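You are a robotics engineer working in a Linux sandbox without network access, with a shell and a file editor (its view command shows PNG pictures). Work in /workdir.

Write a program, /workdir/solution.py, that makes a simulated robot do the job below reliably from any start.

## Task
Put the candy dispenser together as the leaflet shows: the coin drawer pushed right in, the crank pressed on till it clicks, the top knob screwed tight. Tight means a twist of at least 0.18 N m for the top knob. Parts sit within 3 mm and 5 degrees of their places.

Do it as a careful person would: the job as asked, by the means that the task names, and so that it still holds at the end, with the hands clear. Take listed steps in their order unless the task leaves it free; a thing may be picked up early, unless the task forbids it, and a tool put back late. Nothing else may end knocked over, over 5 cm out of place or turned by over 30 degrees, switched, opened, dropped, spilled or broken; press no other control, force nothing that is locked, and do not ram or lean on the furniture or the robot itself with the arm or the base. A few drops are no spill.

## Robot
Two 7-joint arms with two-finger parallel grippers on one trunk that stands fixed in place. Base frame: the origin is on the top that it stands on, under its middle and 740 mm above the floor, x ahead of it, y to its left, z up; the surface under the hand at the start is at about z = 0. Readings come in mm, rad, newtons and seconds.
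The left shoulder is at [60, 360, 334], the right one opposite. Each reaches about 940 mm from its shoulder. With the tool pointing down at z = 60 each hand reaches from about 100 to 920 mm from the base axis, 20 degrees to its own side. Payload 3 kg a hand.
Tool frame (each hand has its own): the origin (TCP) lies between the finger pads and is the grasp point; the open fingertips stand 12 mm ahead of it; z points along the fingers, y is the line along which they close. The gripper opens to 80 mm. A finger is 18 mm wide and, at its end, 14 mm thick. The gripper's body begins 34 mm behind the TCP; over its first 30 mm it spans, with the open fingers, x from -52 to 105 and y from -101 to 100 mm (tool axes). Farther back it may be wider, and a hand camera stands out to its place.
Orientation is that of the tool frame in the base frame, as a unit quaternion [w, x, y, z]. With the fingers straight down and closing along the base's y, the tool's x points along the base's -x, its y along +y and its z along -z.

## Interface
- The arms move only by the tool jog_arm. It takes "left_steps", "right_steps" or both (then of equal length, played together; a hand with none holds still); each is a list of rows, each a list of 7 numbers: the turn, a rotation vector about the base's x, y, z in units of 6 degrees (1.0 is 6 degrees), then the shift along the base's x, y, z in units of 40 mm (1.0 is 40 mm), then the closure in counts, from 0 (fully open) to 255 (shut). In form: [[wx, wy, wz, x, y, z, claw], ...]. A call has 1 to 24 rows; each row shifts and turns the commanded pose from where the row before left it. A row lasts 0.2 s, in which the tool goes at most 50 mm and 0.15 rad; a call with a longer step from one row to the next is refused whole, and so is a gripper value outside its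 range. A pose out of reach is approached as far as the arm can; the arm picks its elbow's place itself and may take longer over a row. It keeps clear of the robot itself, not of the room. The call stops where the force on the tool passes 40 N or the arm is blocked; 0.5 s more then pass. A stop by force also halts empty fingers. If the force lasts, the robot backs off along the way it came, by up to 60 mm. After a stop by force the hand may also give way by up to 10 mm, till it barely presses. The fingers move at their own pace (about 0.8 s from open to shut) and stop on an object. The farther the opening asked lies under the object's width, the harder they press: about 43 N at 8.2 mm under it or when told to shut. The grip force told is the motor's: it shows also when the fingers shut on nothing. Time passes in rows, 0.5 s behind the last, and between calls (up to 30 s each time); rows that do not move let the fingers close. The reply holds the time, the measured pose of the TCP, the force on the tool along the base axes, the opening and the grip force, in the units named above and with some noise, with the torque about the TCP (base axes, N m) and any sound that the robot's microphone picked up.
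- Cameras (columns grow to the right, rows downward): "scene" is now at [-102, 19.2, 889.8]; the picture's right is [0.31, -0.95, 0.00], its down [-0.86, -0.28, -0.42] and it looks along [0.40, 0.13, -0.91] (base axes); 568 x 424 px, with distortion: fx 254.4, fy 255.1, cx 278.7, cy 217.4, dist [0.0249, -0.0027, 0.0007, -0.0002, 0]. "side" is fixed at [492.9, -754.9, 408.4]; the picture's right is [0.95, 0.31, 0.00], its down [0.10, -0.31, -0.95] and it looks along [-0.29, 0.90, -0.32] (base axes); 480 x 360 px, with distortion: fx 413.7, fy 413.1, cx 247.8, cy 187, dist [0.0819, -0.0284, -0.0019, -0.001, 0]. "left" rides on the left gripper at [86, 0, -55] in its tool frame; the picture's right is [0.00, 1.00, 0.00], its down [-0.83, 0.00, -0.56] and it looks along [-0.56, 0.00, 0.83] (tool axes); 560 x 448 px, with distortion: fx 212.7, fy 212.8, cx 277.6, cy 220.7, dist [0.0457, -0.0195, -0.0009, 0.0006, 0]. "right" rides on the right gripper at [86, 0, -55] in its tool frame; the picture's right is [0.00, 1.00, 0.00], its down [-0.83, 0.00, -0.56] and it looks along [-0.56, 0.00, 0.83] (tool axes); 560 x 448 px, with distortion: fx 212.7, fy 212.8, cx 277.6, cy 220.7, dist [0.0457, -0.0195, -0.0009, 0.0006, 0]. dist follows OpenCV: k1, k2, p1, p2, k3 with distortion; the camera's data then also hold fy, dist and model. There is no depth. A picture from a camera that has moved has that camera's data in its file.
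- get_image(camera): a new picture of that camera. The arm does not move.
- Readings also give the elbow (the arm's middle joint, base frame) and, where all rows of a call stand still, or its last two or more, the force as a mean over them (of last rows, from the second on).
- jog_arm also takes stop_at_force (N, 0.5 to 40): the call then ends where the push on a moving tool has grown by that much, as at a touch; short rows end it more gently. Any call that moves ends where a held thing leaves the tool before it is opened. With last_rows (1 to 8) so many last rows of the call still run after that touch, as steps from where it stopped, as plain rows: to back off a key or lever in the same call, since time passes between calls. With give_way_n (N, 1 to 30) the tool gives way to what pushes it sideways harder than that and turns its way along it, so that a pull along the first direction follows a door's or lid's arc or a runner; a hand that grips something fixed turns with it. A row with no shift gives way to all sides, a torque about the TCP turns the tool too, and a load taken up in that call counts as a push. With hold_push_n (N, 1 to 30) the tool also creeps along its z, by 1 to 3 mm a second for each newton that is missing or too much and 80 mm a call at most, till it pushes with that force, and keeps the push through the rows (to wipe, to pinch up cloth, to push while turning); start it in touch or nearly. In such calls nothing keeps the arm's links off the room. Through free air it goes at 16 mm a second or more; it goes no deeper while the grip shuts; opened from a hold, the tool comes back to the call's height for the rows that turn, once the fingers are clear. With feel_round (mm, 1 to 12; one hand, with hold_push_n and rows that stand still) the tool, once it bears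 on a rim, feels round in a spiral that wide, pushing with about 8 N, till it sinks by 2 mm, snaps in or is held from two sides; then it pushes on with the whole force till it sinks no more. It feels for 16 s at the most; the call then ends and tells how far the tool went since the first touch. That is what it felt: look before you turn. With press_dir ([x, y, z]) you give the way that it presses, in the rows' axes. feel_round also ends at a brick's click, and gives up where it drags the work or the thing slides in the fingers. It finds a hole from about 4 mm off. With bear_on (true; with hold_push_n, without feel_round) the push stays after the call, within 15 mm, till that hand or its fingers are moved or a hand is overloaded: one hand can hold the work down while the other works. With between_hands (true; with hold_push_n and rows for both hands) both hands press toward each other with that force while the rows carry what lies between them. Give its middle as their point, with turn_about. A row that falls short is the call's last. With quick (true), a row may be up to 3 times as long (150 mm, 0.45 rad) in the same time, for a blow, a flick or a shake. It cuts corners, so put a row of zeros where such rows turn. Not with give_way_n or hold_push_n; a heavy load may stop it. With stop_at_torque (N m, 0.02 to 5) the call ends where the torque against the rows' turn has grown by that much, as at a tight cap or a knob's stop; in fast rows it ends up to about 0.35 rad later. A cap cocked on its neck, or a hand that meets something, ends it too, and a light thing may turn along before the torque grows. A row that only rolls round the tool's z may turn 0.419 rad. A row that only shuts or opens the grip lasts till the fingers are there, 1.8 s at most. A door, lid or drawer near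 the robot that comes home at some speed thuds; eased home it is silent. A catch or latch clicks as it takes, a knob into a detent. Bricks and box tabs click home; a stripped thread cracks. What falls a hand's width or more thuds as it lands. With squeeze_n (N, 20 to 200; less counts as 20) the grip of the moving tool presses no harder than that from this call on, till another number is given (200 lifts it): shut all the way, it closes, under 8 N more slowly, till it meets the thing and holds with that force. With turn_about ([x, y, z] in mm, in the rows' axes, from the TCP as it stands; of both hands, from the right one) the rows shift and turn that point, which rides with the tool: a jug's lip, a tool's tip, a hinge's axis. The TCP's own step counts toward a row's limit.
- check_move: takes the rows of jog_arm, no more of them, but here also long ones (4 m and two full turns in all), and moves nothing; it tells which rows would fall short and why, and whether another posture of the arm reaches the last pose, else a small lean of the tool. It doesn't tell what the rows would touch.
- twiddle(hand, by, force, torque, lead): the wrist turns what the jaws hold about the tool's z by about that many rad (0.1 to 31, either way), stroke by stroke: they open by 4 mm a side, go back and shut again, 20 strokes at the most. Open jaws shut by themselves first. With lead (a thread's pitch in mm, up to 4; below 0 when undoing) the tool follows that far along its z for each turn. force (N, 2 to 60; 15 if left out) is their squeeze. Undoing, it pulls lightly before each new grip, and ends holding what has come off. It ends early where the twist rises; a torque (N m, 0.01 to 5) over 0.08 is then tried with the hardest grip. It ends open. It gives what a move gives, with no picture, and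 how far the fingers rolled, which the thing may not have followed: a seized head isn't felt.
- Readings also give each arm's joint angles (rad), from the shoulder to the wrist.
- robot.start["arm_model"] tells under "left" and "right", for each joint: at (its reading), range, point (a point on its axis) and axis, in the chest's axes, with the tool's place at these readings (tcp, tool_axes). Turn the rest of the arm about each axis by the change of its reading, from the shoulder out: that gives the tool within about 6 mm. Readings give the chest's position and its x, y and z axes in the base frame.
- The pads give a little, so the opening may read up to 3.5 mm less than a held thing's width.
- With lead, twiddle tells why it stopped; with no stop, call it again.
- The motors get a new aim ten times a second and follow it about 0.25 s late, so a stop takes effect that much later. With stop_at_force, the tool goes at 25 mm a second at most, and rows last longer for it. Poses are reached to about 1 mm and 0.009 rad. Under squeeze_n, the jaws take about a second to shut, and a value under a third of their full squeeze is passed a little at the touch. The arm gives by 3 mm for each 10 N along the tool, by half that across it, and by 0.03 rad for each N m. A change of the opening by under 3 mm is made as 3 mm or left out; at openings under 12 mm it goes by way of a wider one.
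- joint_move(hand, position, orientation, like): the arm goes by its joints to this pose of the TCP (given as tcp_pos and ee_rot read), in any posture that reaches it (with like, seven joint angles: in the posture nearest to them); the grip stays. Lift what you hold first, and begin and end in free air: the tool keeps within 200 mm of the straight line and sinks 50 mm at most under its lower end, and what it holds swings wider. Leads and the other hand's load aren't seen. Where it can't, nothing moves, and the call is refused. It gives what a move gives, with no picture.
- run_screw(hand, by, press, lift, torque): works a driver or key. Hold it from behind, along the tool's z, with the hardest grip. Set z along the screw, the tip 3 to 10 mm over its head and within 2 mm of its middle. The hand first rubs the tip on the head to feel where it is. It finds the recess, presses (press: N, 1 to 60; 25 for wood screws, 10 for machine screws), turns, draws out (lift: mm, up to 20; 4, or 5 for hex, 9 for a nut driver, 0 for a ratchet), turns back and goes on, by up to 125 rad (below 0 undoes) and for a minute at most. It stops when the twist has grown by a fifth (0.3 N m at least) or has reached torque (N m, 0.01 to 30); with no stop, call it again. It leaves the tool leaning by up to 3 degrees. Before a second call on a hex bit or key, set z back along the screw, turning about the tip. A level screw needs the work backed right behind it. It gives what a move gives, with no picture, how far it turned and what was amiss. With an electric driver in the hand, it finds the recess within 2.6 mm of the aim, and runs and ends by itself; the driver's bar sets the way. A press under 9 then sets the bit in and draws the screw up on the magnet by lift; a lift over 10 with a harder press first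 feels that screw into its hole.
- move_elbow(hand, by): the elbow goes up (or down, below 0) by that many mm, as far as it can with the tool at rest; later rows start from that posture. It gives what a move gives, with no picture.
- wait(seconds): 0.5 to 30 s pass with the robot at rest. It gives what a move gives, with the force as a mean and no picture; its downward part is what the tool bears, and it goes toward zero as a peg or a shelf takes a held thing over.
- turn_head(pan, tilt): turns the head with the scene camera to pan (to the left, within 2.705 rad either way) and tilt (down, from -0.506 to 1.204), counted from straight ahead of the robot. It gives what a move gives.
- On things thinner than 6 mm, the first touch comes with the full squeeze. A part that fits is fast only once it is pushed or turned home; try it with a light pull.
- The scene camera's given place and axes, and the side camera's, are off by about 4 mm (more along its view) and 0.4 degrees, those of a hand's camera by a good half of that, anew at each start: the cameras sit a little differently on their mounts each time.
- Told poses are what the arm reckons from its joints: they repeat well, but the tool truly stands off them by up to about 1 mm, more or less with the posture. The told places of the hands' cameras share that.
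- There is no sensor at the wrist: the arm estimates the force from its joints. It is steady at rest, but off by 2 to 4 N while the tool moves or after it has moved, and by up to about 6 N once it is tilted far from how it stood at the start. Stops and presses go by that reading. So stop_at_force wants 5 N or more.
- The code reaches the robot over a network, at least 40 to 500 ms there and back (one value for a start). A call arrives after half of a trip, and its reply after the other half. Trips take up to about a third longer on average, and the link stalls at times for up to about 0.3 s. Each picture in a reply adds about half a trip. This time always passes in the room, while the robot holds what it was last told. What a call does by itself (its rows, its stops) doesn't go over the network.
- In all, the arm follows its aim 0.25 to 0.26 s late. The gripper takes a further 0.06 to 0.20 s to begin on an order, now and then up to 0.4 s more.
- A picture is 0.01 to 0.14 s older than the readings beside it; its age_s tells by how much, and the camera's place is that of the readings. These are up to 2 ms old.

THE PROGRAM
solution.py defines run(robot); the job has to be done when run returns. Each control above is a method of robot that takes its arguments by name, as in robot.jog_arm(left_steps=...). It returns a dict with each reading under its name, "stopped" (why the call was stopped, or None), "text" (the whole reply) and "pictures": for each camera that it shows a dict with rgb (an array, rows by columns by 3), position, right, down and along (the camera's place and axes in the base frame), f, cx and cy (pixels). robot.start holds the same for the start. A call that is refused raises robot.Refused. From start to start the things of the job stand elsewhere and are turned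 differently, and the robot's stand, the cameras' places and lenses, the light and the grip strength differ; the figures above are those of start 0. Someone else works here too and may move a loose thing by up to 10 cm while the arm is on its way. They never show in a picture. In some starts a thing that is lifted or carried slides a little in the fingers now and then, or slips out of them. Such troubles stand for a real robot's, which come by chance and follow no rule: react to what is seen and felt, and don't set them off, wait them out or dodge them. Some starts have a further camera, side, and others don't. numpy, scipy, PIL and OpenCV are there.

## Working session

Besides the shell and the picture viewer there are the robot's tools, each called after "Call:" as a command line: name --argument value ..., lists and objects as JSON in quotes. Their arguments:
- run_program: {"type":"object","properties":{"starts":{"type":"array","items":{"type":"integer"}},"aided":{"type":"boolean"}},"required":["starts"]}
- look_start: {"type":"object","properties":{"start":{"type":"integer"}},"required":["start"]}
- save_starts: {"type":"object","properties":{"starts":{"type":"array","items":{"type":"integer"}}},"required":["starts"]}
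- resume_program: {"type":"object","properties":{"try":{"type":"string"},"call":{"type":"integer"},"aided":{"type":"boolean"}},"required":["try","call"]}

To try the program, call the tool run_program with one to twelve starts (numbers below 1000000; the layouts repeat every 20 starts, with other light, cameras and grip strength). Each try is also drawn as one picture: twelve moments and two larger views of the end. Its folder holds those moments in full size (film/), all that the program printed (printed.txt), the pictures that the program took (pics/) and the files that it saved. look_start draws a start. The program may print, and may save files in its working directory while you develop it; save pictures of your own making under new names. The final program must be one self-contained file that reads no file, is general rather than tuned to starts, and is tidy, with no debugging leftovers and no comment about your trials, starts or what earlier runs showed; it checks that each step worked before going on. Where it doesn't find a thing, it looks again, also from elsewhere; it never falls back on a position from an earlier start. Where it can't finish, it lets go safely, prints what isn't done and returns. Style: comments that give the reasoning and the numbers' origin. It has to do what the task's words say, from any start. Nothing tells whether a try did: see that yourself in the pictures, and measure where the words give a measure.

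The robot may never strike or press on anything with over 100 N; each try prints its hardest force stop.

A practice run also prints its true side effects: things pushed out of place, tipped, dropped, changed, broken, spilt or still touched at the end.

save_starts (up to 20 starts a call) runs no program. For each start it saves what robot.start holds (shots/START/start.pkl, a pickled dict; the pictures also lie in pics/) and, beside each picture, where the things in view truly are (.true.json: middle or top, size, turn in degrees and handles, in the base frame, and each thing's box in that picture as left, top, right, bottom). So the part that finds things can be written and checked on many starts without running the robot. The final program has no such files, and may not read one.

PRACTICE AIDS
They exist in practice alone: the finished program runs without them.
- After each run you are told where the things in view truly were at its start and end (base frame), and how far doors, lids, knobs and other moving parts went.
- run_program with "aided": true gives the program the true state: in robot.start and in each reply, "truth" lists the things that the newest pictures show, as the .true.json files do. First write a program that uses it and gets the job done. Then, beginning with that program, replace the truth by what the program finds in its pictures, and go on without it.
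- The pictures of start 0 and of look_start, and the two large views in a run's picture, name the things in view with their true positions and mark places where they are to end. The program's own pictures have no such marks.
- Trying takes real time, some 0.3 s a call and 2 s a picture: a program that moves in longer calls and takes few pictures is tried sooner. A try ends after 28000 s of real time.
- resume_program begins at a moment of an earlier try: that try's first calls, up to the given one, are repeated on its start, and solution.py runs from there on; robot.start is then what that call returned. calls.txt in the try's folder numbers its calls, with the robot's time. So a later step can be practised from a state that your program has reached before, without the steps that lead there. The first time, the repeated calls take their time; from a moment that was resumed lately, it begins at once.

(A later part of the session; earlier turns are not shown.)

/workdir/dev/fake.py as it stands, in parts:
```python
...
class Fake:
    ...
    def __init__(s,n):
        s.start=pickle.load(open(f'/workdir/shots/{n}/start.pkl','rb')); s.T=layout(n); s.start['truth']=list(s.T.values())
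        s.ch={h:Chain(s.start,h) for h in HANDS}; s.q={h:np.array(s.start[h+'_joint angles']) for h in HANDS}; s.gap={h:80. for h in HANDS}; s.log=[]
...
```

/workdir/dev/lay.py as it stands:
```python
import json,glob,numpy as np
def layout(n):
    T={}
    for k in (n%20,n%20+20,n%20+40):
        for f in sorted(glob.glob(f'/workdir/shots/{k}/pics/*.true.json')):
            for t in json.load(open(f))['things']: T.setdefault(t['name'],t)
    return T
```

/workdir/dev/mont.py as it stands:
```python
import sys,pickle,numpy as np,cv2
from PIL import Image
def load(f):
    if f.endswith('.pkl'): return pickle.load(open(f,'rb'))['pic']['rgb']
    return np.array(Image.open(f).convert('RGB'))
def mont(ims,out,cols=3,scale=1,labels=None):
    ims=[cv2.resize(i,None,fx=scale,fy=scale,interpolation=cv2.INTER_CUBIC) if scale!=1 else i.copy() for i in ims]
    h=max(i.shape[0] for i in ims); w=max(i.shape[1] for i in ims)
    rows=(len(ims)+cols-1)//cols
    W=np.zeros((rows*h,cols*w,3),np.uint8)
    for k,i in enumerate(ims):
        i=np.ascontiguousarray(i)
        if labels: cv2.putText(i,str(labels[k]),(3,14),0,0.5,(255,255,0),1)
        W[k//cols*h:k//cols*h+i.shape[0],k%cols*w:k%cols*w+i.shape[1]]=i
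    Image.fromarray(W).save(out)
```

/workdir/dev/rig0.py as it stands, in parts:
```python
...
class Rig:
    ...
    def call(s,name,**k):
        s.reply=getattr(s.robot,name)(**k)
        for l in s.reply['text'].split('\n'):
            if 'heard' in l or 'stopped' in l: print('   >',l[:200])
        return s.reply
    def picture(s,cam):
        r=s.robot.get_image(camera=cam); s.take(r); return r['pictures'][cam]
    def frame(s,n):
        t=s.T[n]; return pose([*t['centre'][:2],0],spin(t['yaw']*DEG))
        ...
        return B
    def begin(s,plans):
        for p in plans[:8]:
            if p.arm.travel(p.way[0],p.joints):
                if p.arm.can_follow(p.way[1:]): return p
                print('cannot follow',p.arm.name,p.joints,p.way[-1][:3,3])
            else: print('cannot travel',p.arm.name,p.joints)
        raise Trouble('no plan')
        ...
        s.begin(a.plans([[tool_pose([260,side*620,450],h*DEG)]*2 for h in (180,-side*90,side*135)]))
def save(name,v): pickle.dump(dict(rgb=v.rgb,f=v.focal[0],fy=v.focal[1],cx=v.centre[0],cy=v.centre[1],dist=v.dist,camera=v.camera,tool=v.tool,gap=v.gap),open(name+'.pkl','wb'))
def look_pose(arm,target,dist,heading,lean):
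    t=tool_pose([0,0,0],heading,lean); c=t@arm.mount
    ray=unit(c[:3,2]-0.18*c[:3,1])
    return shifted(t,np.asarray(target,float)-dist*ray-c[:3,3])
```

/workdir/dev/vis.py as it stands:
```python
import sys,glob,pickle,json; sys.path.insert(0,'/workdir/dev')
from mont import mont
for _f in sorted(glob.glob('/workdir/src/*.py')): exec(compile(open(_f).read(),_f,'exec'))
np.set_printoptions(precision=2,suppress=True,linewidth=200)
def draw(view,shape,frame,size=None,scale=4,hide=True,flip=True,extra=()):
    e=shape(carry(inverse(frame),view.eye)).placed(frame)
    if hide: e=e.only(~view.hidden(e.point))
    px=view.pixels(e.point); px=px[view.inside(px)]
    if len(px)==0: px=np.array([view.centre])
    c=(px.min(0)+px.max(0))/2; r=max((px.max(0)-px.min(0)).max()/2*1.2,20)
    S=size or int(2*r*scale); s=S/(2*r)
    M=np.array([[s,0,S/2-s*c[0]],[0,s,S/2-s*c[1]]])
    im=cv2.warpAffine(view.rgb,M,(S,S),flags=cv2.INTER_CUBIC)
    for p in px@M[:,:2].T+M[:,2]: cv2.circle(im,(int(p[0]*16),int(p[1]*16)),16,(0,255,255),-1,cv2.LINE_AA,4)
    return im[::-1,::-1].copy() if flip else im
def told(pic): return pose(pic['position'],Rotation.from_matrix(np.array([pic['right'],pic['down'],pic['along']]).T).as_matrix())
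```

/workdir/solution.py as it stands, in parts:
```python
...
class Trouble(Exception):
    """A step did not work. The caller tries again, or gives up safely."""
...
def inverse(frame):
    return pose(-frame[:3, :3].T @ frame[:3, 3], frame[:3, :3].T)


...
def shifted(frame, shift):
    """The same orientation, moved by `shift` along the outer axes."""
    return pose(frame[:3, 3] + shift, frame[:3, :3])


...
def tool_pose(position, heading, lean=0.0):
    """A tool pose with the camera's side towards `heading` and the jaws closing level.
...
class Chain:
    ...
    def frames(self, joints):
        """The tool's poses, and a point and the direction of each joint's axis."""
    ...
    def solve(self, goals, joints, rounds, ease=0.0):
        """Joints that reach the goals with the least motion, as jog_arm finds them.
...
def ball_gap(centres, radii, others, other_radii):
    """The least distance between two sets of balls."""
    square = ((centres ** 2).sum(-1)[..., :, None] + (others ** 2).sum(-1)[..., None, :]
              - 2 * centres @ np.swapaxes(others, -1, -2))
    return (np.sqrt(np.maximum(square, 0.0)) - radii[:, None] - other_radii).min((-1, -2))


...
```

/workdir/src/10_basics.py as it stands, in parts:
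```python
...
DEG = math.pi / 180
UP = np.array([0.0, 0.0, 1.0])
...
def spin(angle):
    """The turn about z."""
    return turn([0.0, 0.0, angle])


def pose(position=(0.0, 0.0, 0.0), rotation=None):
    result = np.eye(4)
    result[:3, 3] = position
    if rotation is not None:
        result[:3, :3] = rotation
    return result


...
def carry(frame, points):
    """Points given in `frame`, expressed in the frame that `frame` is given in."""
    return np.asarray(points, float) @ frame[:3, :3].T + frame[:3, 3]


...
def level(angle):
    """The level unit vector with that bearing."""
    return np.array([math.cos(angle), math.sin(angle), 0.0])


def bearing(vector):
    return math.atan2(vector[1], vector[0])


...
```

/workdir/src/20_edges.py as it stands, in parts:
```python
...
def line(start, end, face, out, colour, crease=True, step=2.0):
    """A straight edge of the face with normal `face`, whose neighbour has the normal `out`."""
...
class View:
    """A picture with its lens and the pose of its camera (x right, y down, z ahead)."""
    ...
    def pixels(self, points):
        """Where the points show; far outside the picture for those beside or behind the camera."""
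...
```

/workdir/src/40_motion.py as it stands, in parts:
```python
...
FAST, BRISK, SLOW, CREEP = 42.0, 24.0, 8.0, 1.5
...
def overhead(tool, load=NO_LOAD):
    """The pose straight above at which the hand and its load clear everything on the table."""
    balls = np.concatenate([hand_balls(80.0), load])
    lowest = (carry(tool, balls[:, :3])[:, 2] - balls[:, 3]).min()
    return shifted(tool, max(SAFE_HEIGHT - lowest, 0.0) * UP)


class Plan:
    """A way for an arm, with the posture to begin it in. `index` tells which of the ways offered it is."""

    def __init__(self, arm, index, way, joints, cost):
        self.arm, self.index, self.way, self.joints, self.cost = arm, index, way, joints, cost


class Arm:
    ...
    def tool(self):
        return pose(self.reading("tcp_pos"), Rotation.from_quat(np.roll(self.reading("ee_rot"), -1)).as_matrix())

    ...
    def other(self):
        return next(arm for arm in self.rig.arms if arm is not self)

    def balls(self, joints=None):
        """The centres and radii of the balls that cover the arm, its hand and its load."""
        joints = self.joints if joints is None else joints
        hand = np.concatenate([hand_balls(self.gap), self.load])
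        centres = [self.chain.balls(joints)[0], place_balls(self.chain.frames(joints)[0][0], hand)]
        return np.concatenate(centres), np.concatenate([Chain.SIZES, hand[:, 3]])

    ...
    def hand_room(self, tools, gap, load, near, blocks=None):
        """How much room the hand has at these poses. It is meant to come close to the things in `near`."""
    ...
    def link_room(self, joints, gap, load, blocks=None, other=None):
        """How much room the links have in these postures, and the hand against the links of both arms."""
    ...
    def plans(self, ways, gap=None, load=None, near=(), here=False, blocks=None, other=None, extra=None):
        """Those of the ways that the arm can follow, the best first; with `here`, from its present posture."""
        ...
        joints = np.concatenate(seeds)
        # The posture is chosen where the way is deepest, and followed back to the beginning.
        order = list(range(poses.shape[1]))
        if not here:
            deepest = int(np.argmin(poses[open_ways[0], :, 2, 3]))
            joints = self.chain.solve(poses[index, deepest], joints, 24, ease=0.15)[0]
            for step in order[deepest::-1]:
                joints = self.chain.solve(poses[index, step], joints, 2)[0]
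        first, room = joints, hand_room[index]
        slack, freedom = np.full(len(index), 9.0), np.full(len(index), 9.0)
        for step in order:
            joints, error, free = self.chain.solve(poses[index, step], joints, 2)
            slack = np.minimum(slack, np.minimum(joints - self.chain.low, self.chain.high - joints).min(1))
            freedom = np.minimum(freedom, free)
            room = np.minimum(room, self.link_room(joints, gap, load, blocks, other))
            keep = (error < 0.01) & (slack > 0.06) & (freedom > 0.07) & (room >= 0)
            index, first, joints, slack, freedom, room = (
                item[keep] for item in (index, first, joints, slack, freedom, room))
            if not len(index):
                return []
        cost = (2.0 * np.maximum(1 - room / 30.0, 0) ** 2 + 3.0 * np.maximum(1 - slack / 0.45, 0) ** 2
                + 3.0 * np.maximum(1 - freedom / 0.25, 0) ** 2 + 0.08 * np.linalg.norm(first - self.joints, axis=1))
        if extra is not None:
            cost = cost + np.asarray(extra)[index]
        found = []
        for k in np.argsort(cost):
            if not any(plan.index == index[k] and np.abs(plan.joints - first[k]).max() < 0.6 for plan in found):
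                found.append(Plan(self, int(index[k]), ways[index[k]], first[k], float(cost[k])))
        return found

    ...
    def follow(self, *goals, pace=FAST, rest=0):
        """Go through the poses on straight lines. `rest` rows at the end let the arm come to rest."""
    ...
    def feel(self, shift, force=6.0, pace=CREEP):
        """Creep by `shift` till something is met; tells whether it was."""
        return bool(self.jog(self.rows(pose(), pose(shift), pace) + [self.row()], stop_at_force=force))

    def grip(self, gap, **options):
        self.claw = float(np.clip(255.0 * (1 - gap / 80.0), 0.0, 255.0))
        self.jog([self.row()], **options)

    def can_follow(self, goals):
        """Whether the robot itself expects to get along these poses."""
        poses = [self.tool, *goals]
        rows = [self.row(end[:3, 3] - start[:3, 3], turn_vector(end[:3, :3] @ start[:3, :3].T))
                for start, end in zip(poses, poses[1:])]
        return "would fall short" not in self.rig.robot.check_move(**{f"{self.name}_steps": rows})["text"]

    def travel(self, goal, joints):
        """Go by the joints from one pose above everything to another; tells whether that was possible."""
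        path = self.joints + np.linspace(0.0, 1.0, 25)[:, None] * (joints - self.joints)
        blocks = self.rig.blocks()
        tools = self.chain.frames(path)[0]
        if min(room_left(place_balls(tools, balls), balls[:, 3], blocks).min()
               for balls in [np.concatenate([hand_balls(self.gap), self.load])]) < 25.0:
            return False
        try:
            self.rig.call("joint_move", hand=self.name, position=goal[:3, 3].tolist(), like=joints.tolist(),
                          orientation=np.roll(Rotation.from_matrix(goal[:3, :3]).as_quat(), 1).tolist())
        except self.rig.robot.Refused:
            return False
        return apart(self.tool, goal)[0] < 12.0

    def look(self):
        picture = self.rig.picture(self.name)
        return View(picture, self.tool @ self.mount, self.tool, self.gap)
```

View /workdir/runs/014_start18/film.png

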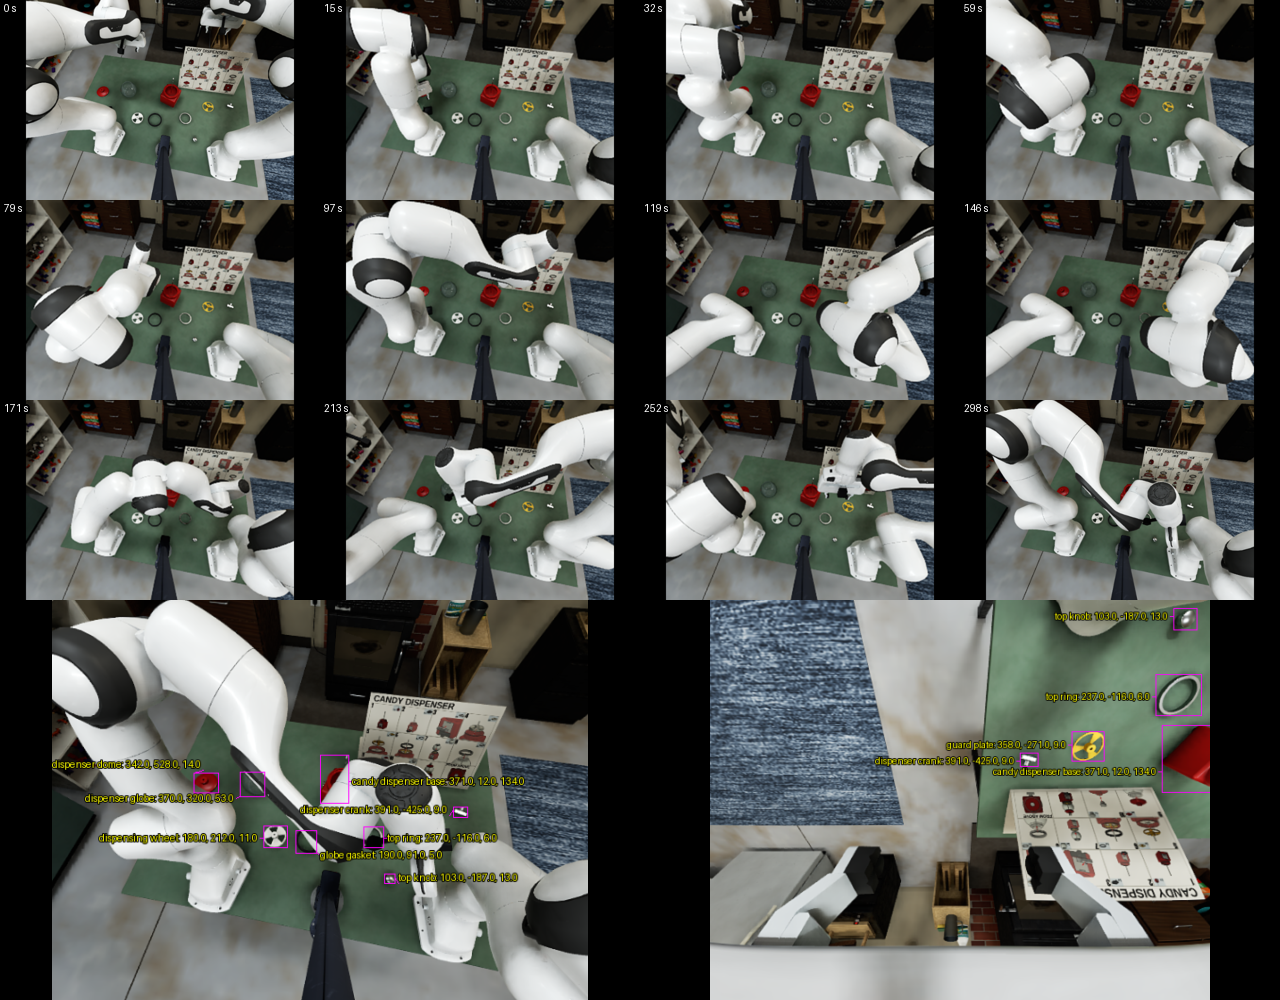

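```bash
cd /workdir && cat >> dev/vis.py <<'E'
def LV(f):
    d=pickle.load(open(f if f.endswith('.pkl') else f+'.pkl','rb')); return View(d,d['camera'],d['tool'],d['gap'])
def plane(v,o,a,b,ar,br,s,grid=None):
    u=np.arange(ar[0],ar[1],s); w=np.arange(br[1],br[0],-s)
    P=np.asarray(o,float)+u[None,:,None]*np.asarray(a,float)+w[:,None,None]*np.asarray(b,float)
    m=v.pixels(P).astype(np.float32)
    im=cv2.remap(v.rgb,m[...,0],m[...,1],cv2.INTER_CUBIC)
    im=(255*(im/255.)**0.6).astype(np.uint8)
    if grid:
        ov=im.copy()
        for g in np.arange(np.ceil(ar[0]/grid)*grid,ar[1],grid):
            X=int(round((g-ar[0])/s)); cv2.line(ov,(X,0),(X,im.shape[0]),(0,255,255),1)
        for g in np.arange(np.ceil(br[0]/grid)*grid,br[1],grid):
            Y=int(round((br[1]-g)/s)); cv2.line(ov,(0,Y),(im.shape[1],Y),(0,255,255),1)
        im=cv2.addWeighted(im,0.75,ov,0.25,0)
        for g in np.arange(np.ceil(ar[0]/grid/2)*grid*2,ar[1],grid*2): cv2.putText(im,'%g'%g,(int((g-ar[0])/s)-8,im.shape[0]-4),0,0.35,(255,255,0),1)
        for g in np.arange(np.ceil(br[0]/grid/2)*grid*2,br[1],grid*2): cv2.putText(im,'%g'%g,(0,int((br[1]-g)/s)+4),0,0.35,(255,255,0),1)
    return im
def side(v,c,ar,br,s,grid=5):
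    d=np.asarray(c,float)-v.eye; a=level(bearing(d)-math.pi/2); return plane(v,c,a,UP,ar,br,s,grid)
def zoom(v,c,r,S=400):
    px=v.pixels(np.asarray(c,float)); k=S/(2*r*v.focal[0]/((np.asarray(c)-v.eye)@v.camera[:3,2]))
    M=np.array([[-k,0,S/2+k*px[0]],[0,-k,S/2+k*px[1]]]); im=cv2.warpAffine(v.rgb,M,(S,S),flags=cv2.INTER_CUBIC); return (255*(im/255.)**0.7).astype(np.uint8)
E
cat > /tmp/t.py <<'E'
exec(open('/workdir/dev/vis.py').read())
d='runs/014_start18/'
C=dict(crank=(391,-425,9,32),knob=(103,-187,12,25),guard=(358,-271,8,48),gasket=(190,91,5,58),ring=(237,-116,5,50),dome=(342,528,14,55),globe=(370,320,53,80),drawer=(190,444,10,55))
ims=[];lab=[]
for n,c in C.items():
    for f in sorted(glob.glob(d+n+'_*.pkl')):
        ims.append(zoom(LV(f),c[:3],c[3],320)); lab.append(f.split('/')[-1][:-4])
mont(ims,'/tmp/a.png',6,1,lab)
E
python3 /tmp/t.py
```

```text
(no output)
```

View /tmp/a.png

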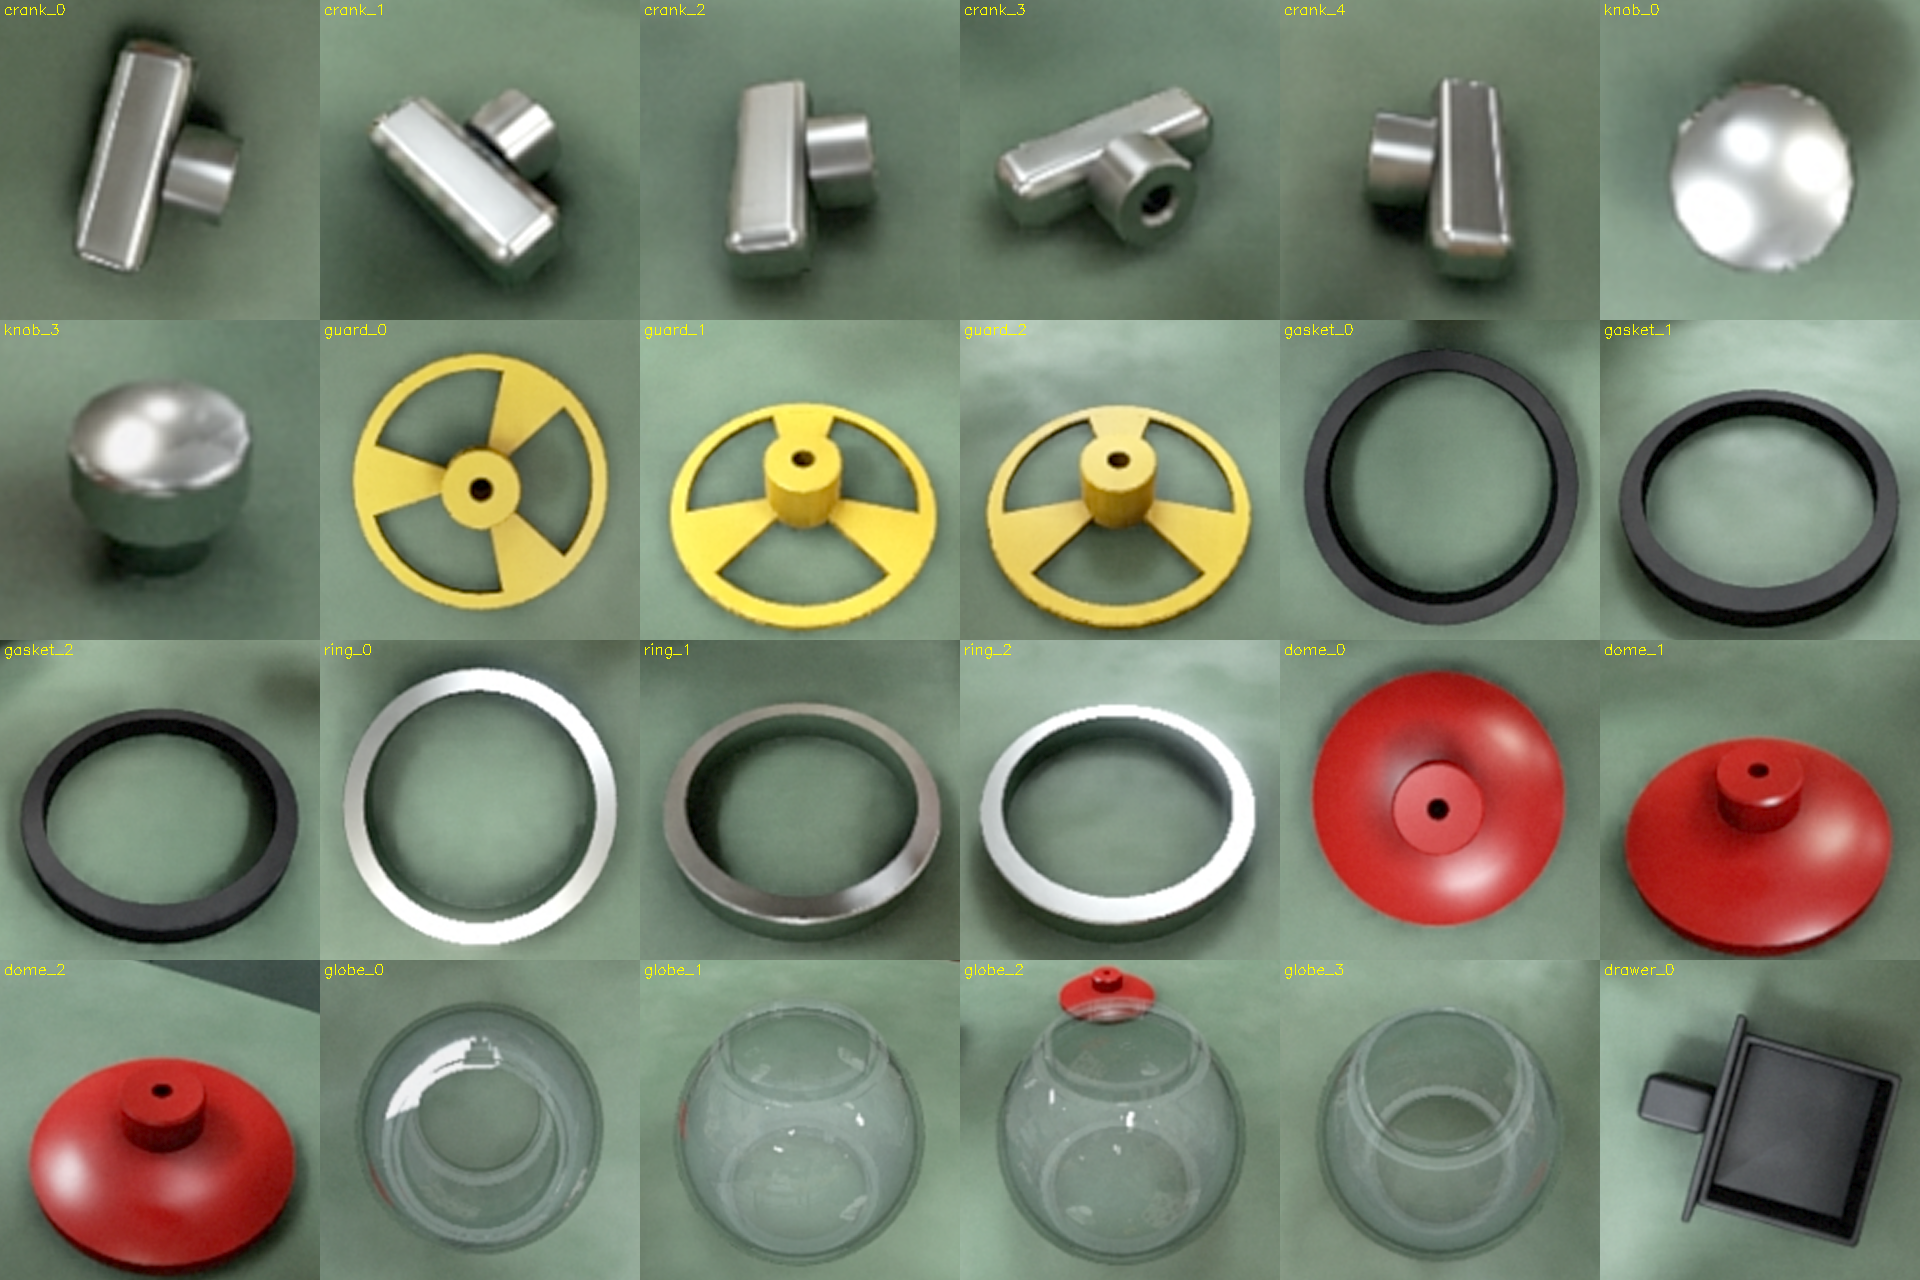

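```bash
cd /workdir && cat > /tmp/t.py <<'E'
exec(open('/workdir/dev/vis.py').read())
from lay import layout
import collections
S=collections.defaultdict(set)
for n in range(20):
    for k,t in layout(n).items(): S[k].add((tuple(t['size']),t['tilt'],tuple(t['foot_top_z'])))
for k in S: print(k,S[k])
d='runs/014_start18/'
ims=[side(LV(d+'globe_2'),[370,320,0],(-75,75),(-40,150),0.25,5),side(LV(d+'dome_2'),[342,528,0],(-55,55),(-35,45),0.18,5),side(LV(d+'knob_3'),[103,-187,0],(-25,25),(-15,45),0.09,2.5)]
mont(ims,'/tmp/a.png',3,1)
v=LV(d+'base_0'); f=pose([371,12,0],spin(161*DEG))
ims=[plane(v,carry(f,[0,-y,0]),f[:3,0],UP,(-70,70),(-10,140),0.17,5) for y in (49,)]+[zoom(v,carry(f,[0,-49,60]),85,880)]
mont(ims,'/tmp/b.png',3,1)
E
python3 /tmp/t.py
```

```text
candy dispenser base {((112.0, 117.0, 268.0), 0, (0.0, 268.0))}
dispensing wheel {((79.0, 79.0, 22.0), 0, (0.0, 22.0))}
guard plate {((79.0, 79.0, 18.0), 0, (0.0, 18.0))}
globe gasket {((96.0, 96.0, 10.0), 0, (0.0, 10.0))}
dispenser globe {((121.0, 121.0, 105.0), 0, (0.0, 105.0))}
top ring {((82.0, 82.0, 11.0), 0, (0.0, 11.0))}
dispenser dome {((91.0, 91.0, 28.0), 0, (0.0, 28.0))}
coin drawer {((68.0, 81.0, 22.0), 0, (0.0, 22.0))}
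dispenser crank {((46.0, 18.0, 28.0), 0, (0.0, 28.0)), ((46.0, 18.0, 28.0), 101, (-3.0, 20.0))}
top knob {((28.0, 28.0, 25.0), 0, (0.0, 25.0))}
leaflet {((420.0, 193.0, 265.0), 0, (0.0, 265.0))}
```

View /tmp/a.png

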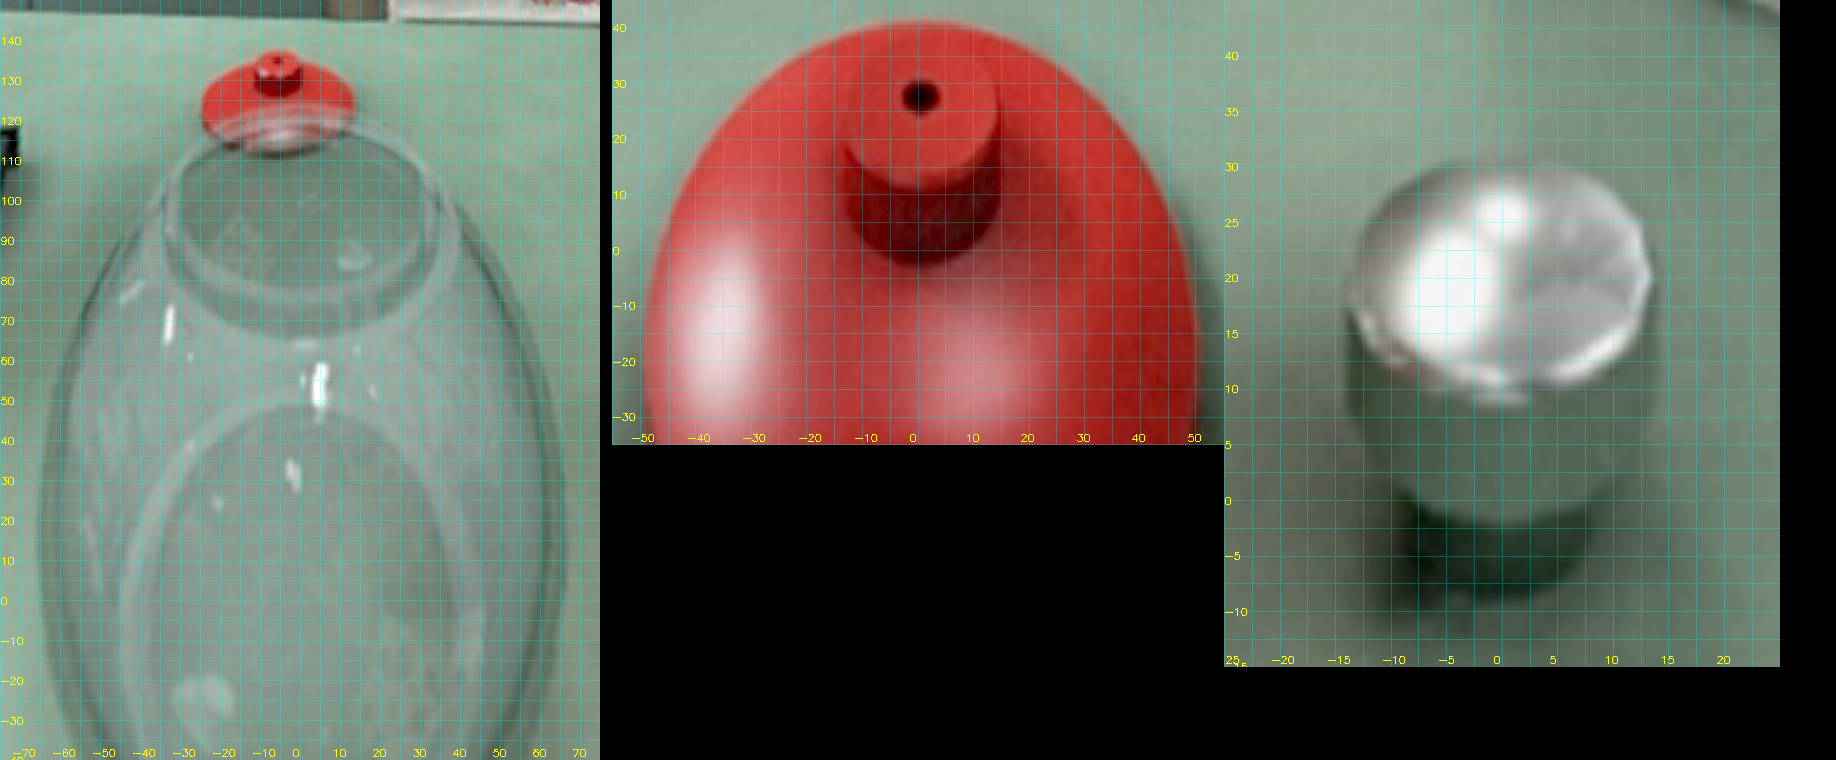

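View /tmp/b.png

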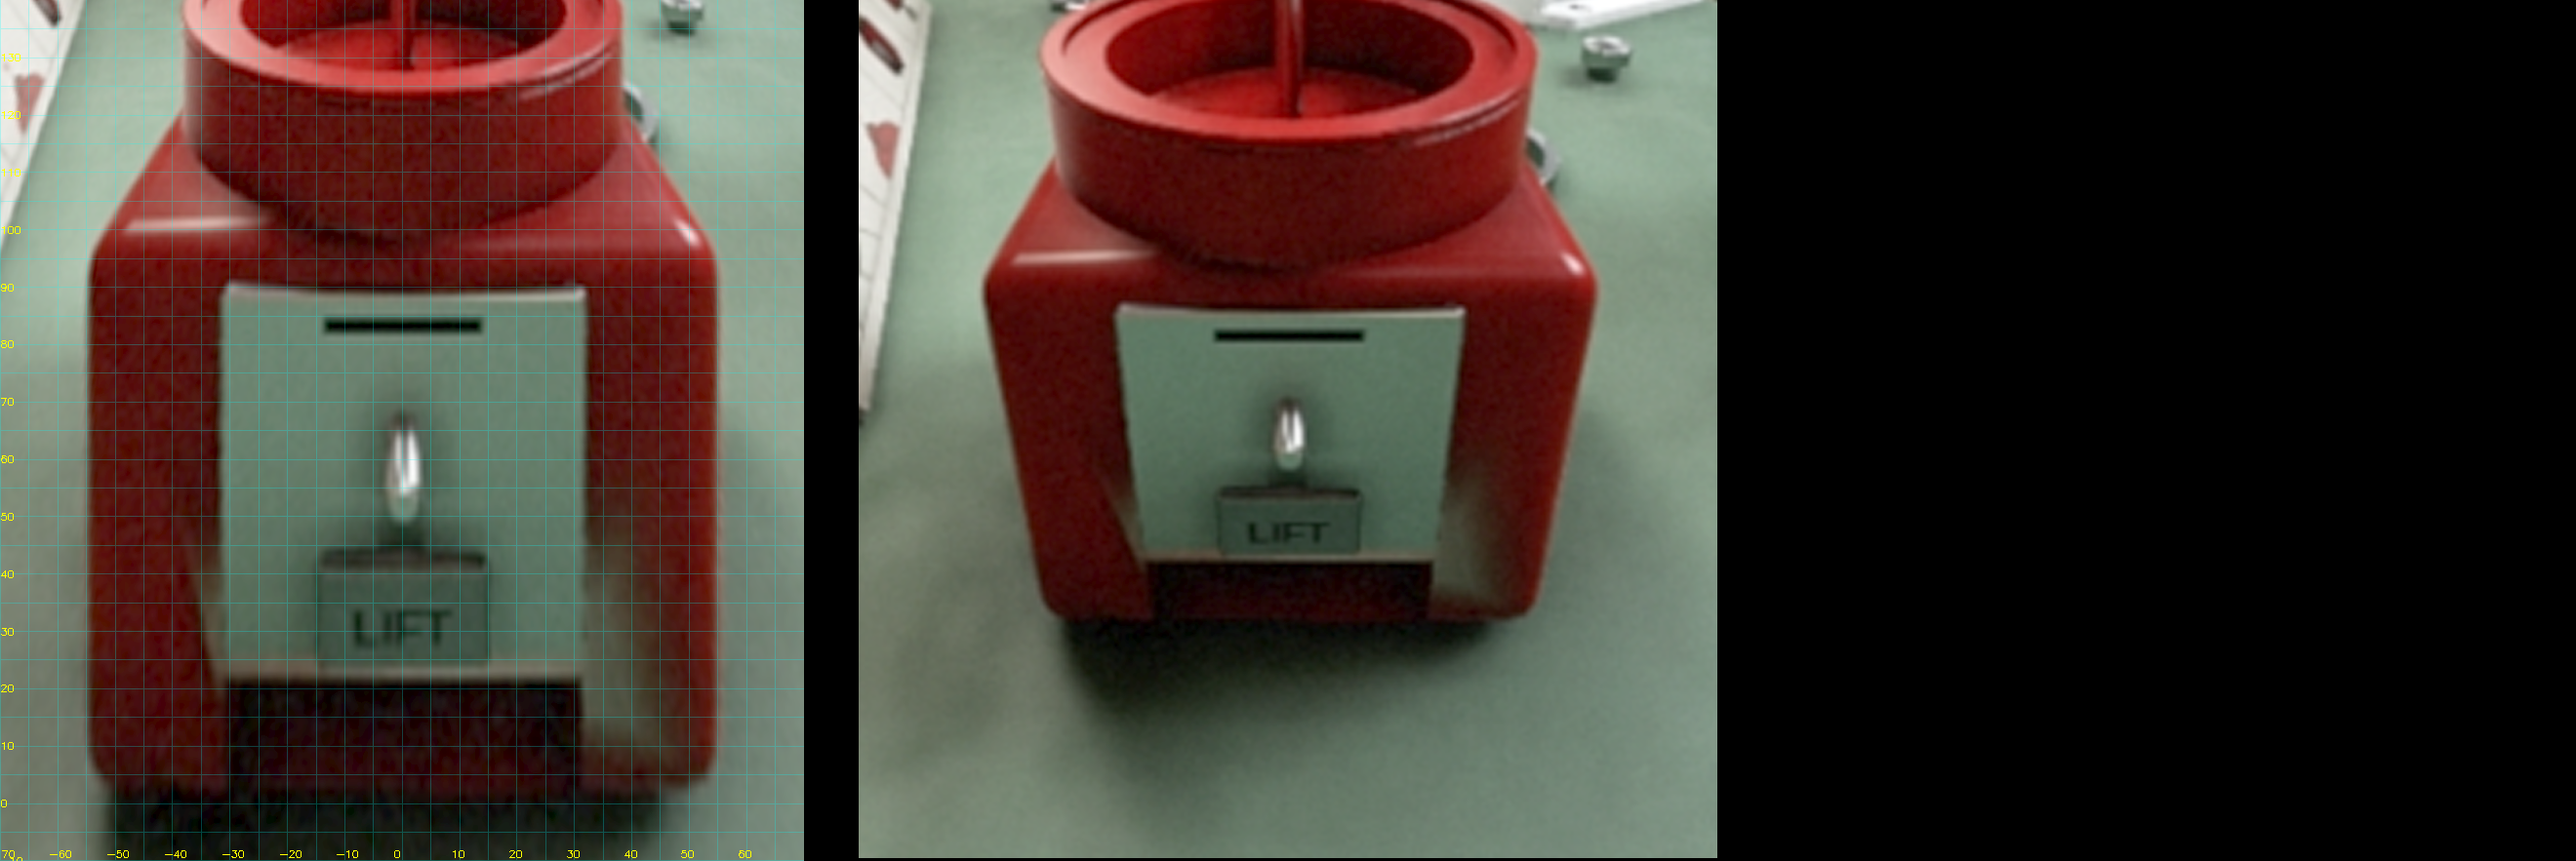

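```bash
cd /workdir && python3 - <<'E'
s=open('src/40_motion.py').read()
i=s.index('    def travel(self, goal, joints):'); j=s.index('    def look(self):')
s=s[:i]+'''    def free_room(self, joints):
        """How much room the whole arm has in these postures."""
        tools = self.chain.frames(joints)[0]
        return np.minimum(self.hand_room(tools, self.gap, self.load, ()), self.link_room(joints, self.gap, self.load))

    def routes(self, goal):
        """Postures to pass on the way to `goal` such that the arm keeps well clear of everything, the best first."""
        start = self.joints
        random = np.random.default_rng(0).normal(size=(120, 7)) * np.linspace(0.0, 0.7, 120)[:, None]
        vias = np.clip((start + goal) / 2 + random, self.chain.low + 0.2, self.chain.high - 0.2)
        share = np.linspace(0.0, 1.0, 14)[:, None]
        paths = np.concatenate([start + share * (vias[:, None] - start), goal + share[::-1] * (vias[:, None] - goal)], 1)
        room = self.free_room(paths.reshape(-1, 7)).reshape(len(vias), -1)
        tools = self.chain.frames(paths.reshape(-1, 7))[0][:, :3, 3].reshape(len(vias), -1, 3)
        # Near its ends the way needs no more room than they have themselves.
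        wanted = np.minimum(np.minimum(room[0, 0] + 150 * np.abs(paths - start).max(2),
                                       room[0, -1] + 150 * np.abs(paths - goal).max(2)) - 3.0, 22.0)
        ends = tools[0, [0, -1]]
        within = (tools > np.minimum(ends.min(0), [150, -650, 330]) - 40) & (tools < np.maximum(ends.max(0), [700, 650, 750]) + 40)
        length = np.linalg.norm(vias - start, axis=1) + np.linalg.norm(vias - goal, axis=1)
        good = np.flatnonzero((room >= wanted).all(1) & within.all((1, 2)))
        return [vias[k] if k else None for k in good[np.argsort(length[good])]]

    def swing(self, goal):
        """Go straight in the joints. joint_move allows only so much of an arc, so a wide one is halved."""
        tools = self.chain.frames(self.joints + np.linspace(0.0, 1.0, 11)[:, None] * (goal - self.joints))[0]
        places = tools[:, :3, 3]
        chord = places[0] + np.linspace(0.0, 1.0, 11)[:, None] * (places[-1] - places[0])
        if np.linalg.norm(places - chord, axis=1).max() > 150.0 or places[:, 2].min() < chord[:, 2].min() - 35.0:
            self.swing((self.joints + goal) / 2)
            self.swing(goal)
            return
        self.rig.call("joint_move", hand=self.name, position=places[-1].tolist(), like=goal.tolist(),
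                      orientation=np.roll(Rotation.from_matrix(tools[-1, :3, :3]).as_quat(), 1).tolist())
        if self.rig.reply["stopped"] or np.abs(self.joints - goal).max() > 0.5:
            raise Trouble(f"the {self.name} arm did not get where it was sent")

    def travel(self, goal):
        """Go to a posture through free air; tells whether that was possible."""
        for attempt in range(4):
            if np.abs(self.joints - goal).max() < 0.02:
                return True
            routes = self.routes(goal)
            if len(routes) <= attempt:
                return False
            try:
                if routes[attempt] is not None:
                    self.swing(routes[attempt])
                self.swing(goal)
                return True
            except self.rig.robot.Refused as error:
                print("REFUSED", error)
        return False

    def parkings(self):
        """Postures that hold the hand high beside the work, with the shoulder turned every way."""
        side = np.sign(self.chain.points[0, 1])
        goal = tool_pose([290.0, side * 640.0, 470.0], -side * 130 * DEG)
        turns = np.linspace(-2.4, 2.4, 13)
        seeds = np.array([[first, -0.5 * math.cos(first + 0.9), -0.9 - first, 2.3, 0.0, 1.3, 0.0] for first in turns])
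        joints, error, _ = self.chain.solve(goal, np.clip(seeds, self.chain.low, self.chain.high), 30)
        slack = np.minimum(joints - self.chain.low, self.chain.high - joints).min(1)
        return joints[(error < 0.01) & (slack > 0.2)]

'''+s[j:]
s=s.replace('''    def __init__(self, arm, index, way, joints, cost):
        self.arm, self.index, self.way, self.joints, self.cost = arm, index, way, joints, cost''','''    def __init__(self, arm, index, way, path, cost):
        self.arm, self.index, self.way, self.path, self.cost = arm, index, way, path, cost''').replace("with the posture to begin it in","with the postures along it")
s=s.replace("first, room = joints, hand_room[index]","path, room = np.zeros((len(index), 0, 7)), hand_room[index]")
s=s.replace("""            index, first, joints, slack, freedom, room = (
                item[keep] for item in (index, first, joints, slack, freedom, room))""","""            path = np.concatenate([path, joints[:, None]], 1)
            index, path, joints, slack, freedom, room = (
                item[keep] for item in (index, path, joints, slack, freedom, room))""")
s=s.replace("np.linalg.norm(first - self.joints, axis=1)","np.linalg.norm(path[:, 0] - self.joints, axis=1)")
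s=s.replace("np.abs(plan.joints - first[k]).max()","np.abs(plan.path[0] - path[k, 0]).max()").replace("ways[index[k]], first[k],","ways[index[k]], path[k],")
open('src/40_motion.py','w').write(s)
s=open('dev/rig0.py').read()
i=s.index('    def begin('); j=s.index('def save(')
s=s[:i]+'''    def plans(s,ways,arms=None,**k):
        P=[]
        for a in arms or s.arms:
            P+=a.plans(ways,other=(a.other.chain.points[1][None],np.array([60.])),**k)
        return sorted(P,key=lambda p:p.cost)
    def make_room(s,p):
        a,o=p.arm,p.arm.other
        mine=[a.balls(q) for q in p.path]; C=np.array([m[0] for m in mine]); R=mine[0][1]
        room=lambda q:ball_gap(C,R,*o.balls(q)).min()
        if room(o.joints)>60: return True
        K=o.parkings(); sc=np.array([min(room(q),60)-5*np.abs(q-o.joints).max() for q in K])
        for k in np.argsort(-sc)[:3]:
            if room(K[k])>15 and o.travel(K[k]): return True
        return room(o.joints)>15
    def begin(s,plans,room=True):
        for p in plans[:10]:
            if room and not s.make_room(p): print('no room',p.arm.name); continue
            if p.arm.travel(p.path[0]):
                if p.arm.can_follow(p.way): return p
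                print('cannot follow',p.arm.name,p.path[0],p.way[-1][:3,3],p.cost)
            else: print('cannot travel',p.arm.name,p.path[0])
        raise Trouble('no plan')
    def park(s,a):
        a.follow(overhead(a.tool))
        K=a.parkings()
        a.travel(K[np.argmin(np.abs(K-a.joints).max(1))])
'''+s[j:]
open('dev/rig0.py','w').write(s)
E
cat > dev/e10.py <<'E'
def run(robot):
    g=Rig(robot)
    for a in g.arms: a.follow(shifted(a.tool,[0,0,130]))
    print(g.left.parkings())
    for a in g.arms: g.park(a)
    g.picture('scene'); print(g.T.keys())
    def shots(n,specs,z,arms,tag=None):
        f=g.frame(n)
        for i,(h,lean,dist) in enumerate(specs):
            ways=[]; DH=[0,15,-15,30,-30]
            for dh in DH:
                t=look_pose(arms[0],f[:3,3]+z*UP,dist,bearing(f[:3,0])+(h+dh)*DEG,lean*DEG); ways.append([overhead(t),t])
            try: p=g.begin(g.plans(ways,arms,extra=np.abs(DH)/15))
            except Trouble: print('skip',n,i); continue
            p.arm.follow(*p.way,rest=3); print(n,i,p.arm.name,p.index,round(p.cost,2),p.arm.joints-p.path[-1])
            save(f'{tag or n}_{i}',p.arm.look()); p.arm.follow(p.way[0])
    f=g.frame('base'); rod=carry(f,[0,3,250]); new=pose([340,-150,0],spin(-10*DEG)); move=new@inverse(f)
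    ways=[]
    for h in range(0,360,30):
        t=tool_pose(rod,h*DEG); ways.append([overhead(t),t,shifted(t,45*UP),shifted(move@t,45*UP),move@t,overhead(move@t)])
    p=g.begin(g.plans(ways,near=('base',),gap=40)); a=p.arm; print(a.name,p.index,p.cost)
    a.grip(40); a.follow(p.way[0],p.way[1],pace=BRISK,rest=2); a.grip(0); a.follow(p.way[2],pace=SLOW); print(a.force)
    a.follow(p.way[3],pace=15); a.follow(shifted(p.way[4],4*UP),pace=SLOW); a.feel(-8*UP,force=10); print(a.tool[:3,3],a.force)
    a.grip(80); a.follow(p.way[5]); g.picture('scene'); g.picture(a.name); print(g.T['base'])
    if isinstance(robot,globals().get('Fake',int)): robot.T['candy dispenser base'].update(centre=[340,-150,134],yaw=-10)
    shots('base',[(-90,-30,190),(-55,-25,200),(-125,-25,200),(-20,-20,210),(-160,-20,210),(90,-10,240),(-90,-45,190),(-70,0,230),(-110,25,330)],60,g.arms)
    shots('base',[(0,-30,150),(120,-30,150),(240,-20,150),(0,10,150)],255,g.arms,'rod')
    shots('base',[(-90,-10,170),(90,0,190),(180,0,190)],120,g.arms,'collar')
    shots('wheel',[(0,20,140),(0,-15,150),(120,-15,150),(240,-15,150)],10,g.arms)
    shots('drawer',[(0,15,150),(-90,-10,150),(0,-15,150),(90,-10,150),(180,-15,150),(-45,-25,150),(45,-25,150),(135,-25,150),(-135,-25,150)],10,g.arms)
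E
cat > /tmp/t.py <<'E'
exec(open('/workdir/dev/vis.py').read()); exec(open('/workdir/dev/rig0.py').read()); exec(open('/workdir/dev/fake.py').read()); exec(open('/workdir/dev/e10.py').read())
def save(*a): pass
import time; t=time.time(); run(Fake(4)); print(time.time()-t)
E
python3 /tmp/t.py; cat src/*.py dev/rig0.py dev/e10.py > solution.py
```

```text
[[-1.78 -0.82  0.61  2.28  0.43  1.58 -0.46]
 [-1.5  -0.71  0.44  2.3   0.28  1.51 -0.3 ]
 [-1.16 -0.64  0.2   2.3   0.12  1.46 -0.13]
 [-0.8  -0.62 -0.06  2.31 -0.04  1.46  0.03]
 [-0.45 -0.66 -0.32  2.3  -0.19  1.48  0.19]
 [-0.14 -0.75 -0.52  2.29 -0.35  1.53  0.35]
 [ 0.19 -0.92 -0.7   2.27 -0.54  1.65  0.55]
 [ 1.29  0.85 -2.49  2.28  0.47  1.6  -0.5 ]
 [ 1.4   0.8  -2.55  2.28  0.41  1.56 -0.43]]
dict_keys(['base', 'wheel', 'guard', 'gasket', 'globe', 'ring', 'dome', 'drawer', 'crank', 'knob', 'leaflet'])
left 4 0.13438035081150584
[0. 0. 0.]
[ 340.52 -147.05  246.  ] [0. 0. 0.]
{'name': 'candy dispenser base', 'centre': [160.0, -149.0, 134.0], 'size': [112.0, 117.0, 268.0], 'yaw': 34.0, 'tilt': 0, 'foot_top_z': [0.0, 268.0]}
base 0 left 0 1.58 [-0.  0.  0. -0. -0.  0.  0.]
base 1 left 0 1.72 [ 0.  0. -0. -0. -0.  0. -0.]
base 2 left 2 3.13 [-0.  0.  0. -0.  0.  0. -0.]
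skip base 3
skip base 4
skip base 5
base 6 right 3 2.86 [ 0.  0. -0. -0. -0. -0.  0.]
skip base 7
base 8 right 0 0.16 [-0.  0.  0. -0. -0.  0.  0.]
base 0 right 0 0.18 [ 0.  0.  0. -0. -0. -0.  0.]
base 1 left 0 0.22 [ 0. -0. -0.  0.  0. -0.  0.]
base 2 left 0 0.53 [ 0. -0.  0.  0. -0. -0.  0.]
base 3 left 0 0.32 [-0.  0. -0. -0.  0.  0. -0.]
skip base 0
skip base 1
skip base 2
wheel 0 left 0 1.96 [-0. -0.  0.  0. -0. -0.  0.]
wheel 1 right 4 2.38 [ 0.  0. -0. -0. -0.  0.  0.]
wheel 2 left 1 1.6 [-0.01 -0.    0.01 -0.    0.   -0.   -0.  ]
wheel 3 right 0 0.25 [ 0.  0.  0. -0. -0.  0.  0.]
no room right
no room right
no room right
no room right
no room right
no room right
no room right
skip drawer 0
no room right
no room right
no room right
no room right
no room right
no room right
no room right
no room right
no room right
no room right
skip drawer 1
drawer 2 right 4 2.6 [ 0.  0. -0. -0.  0.  0. -0.]
no room right
no room right
no room right
skip drawer 3
skip drawer 4
drawer 5 right 0 0.02 [ 0.  0. -0. -0. -0.  0.  0.]
skip drawer 6
skip drawer 7
no room right
no room right
no room right
no room right
drawer 8 right 1 1.17 [-0.  0.  0. -0.  0.  0. -0.]
7.980561017990112
```

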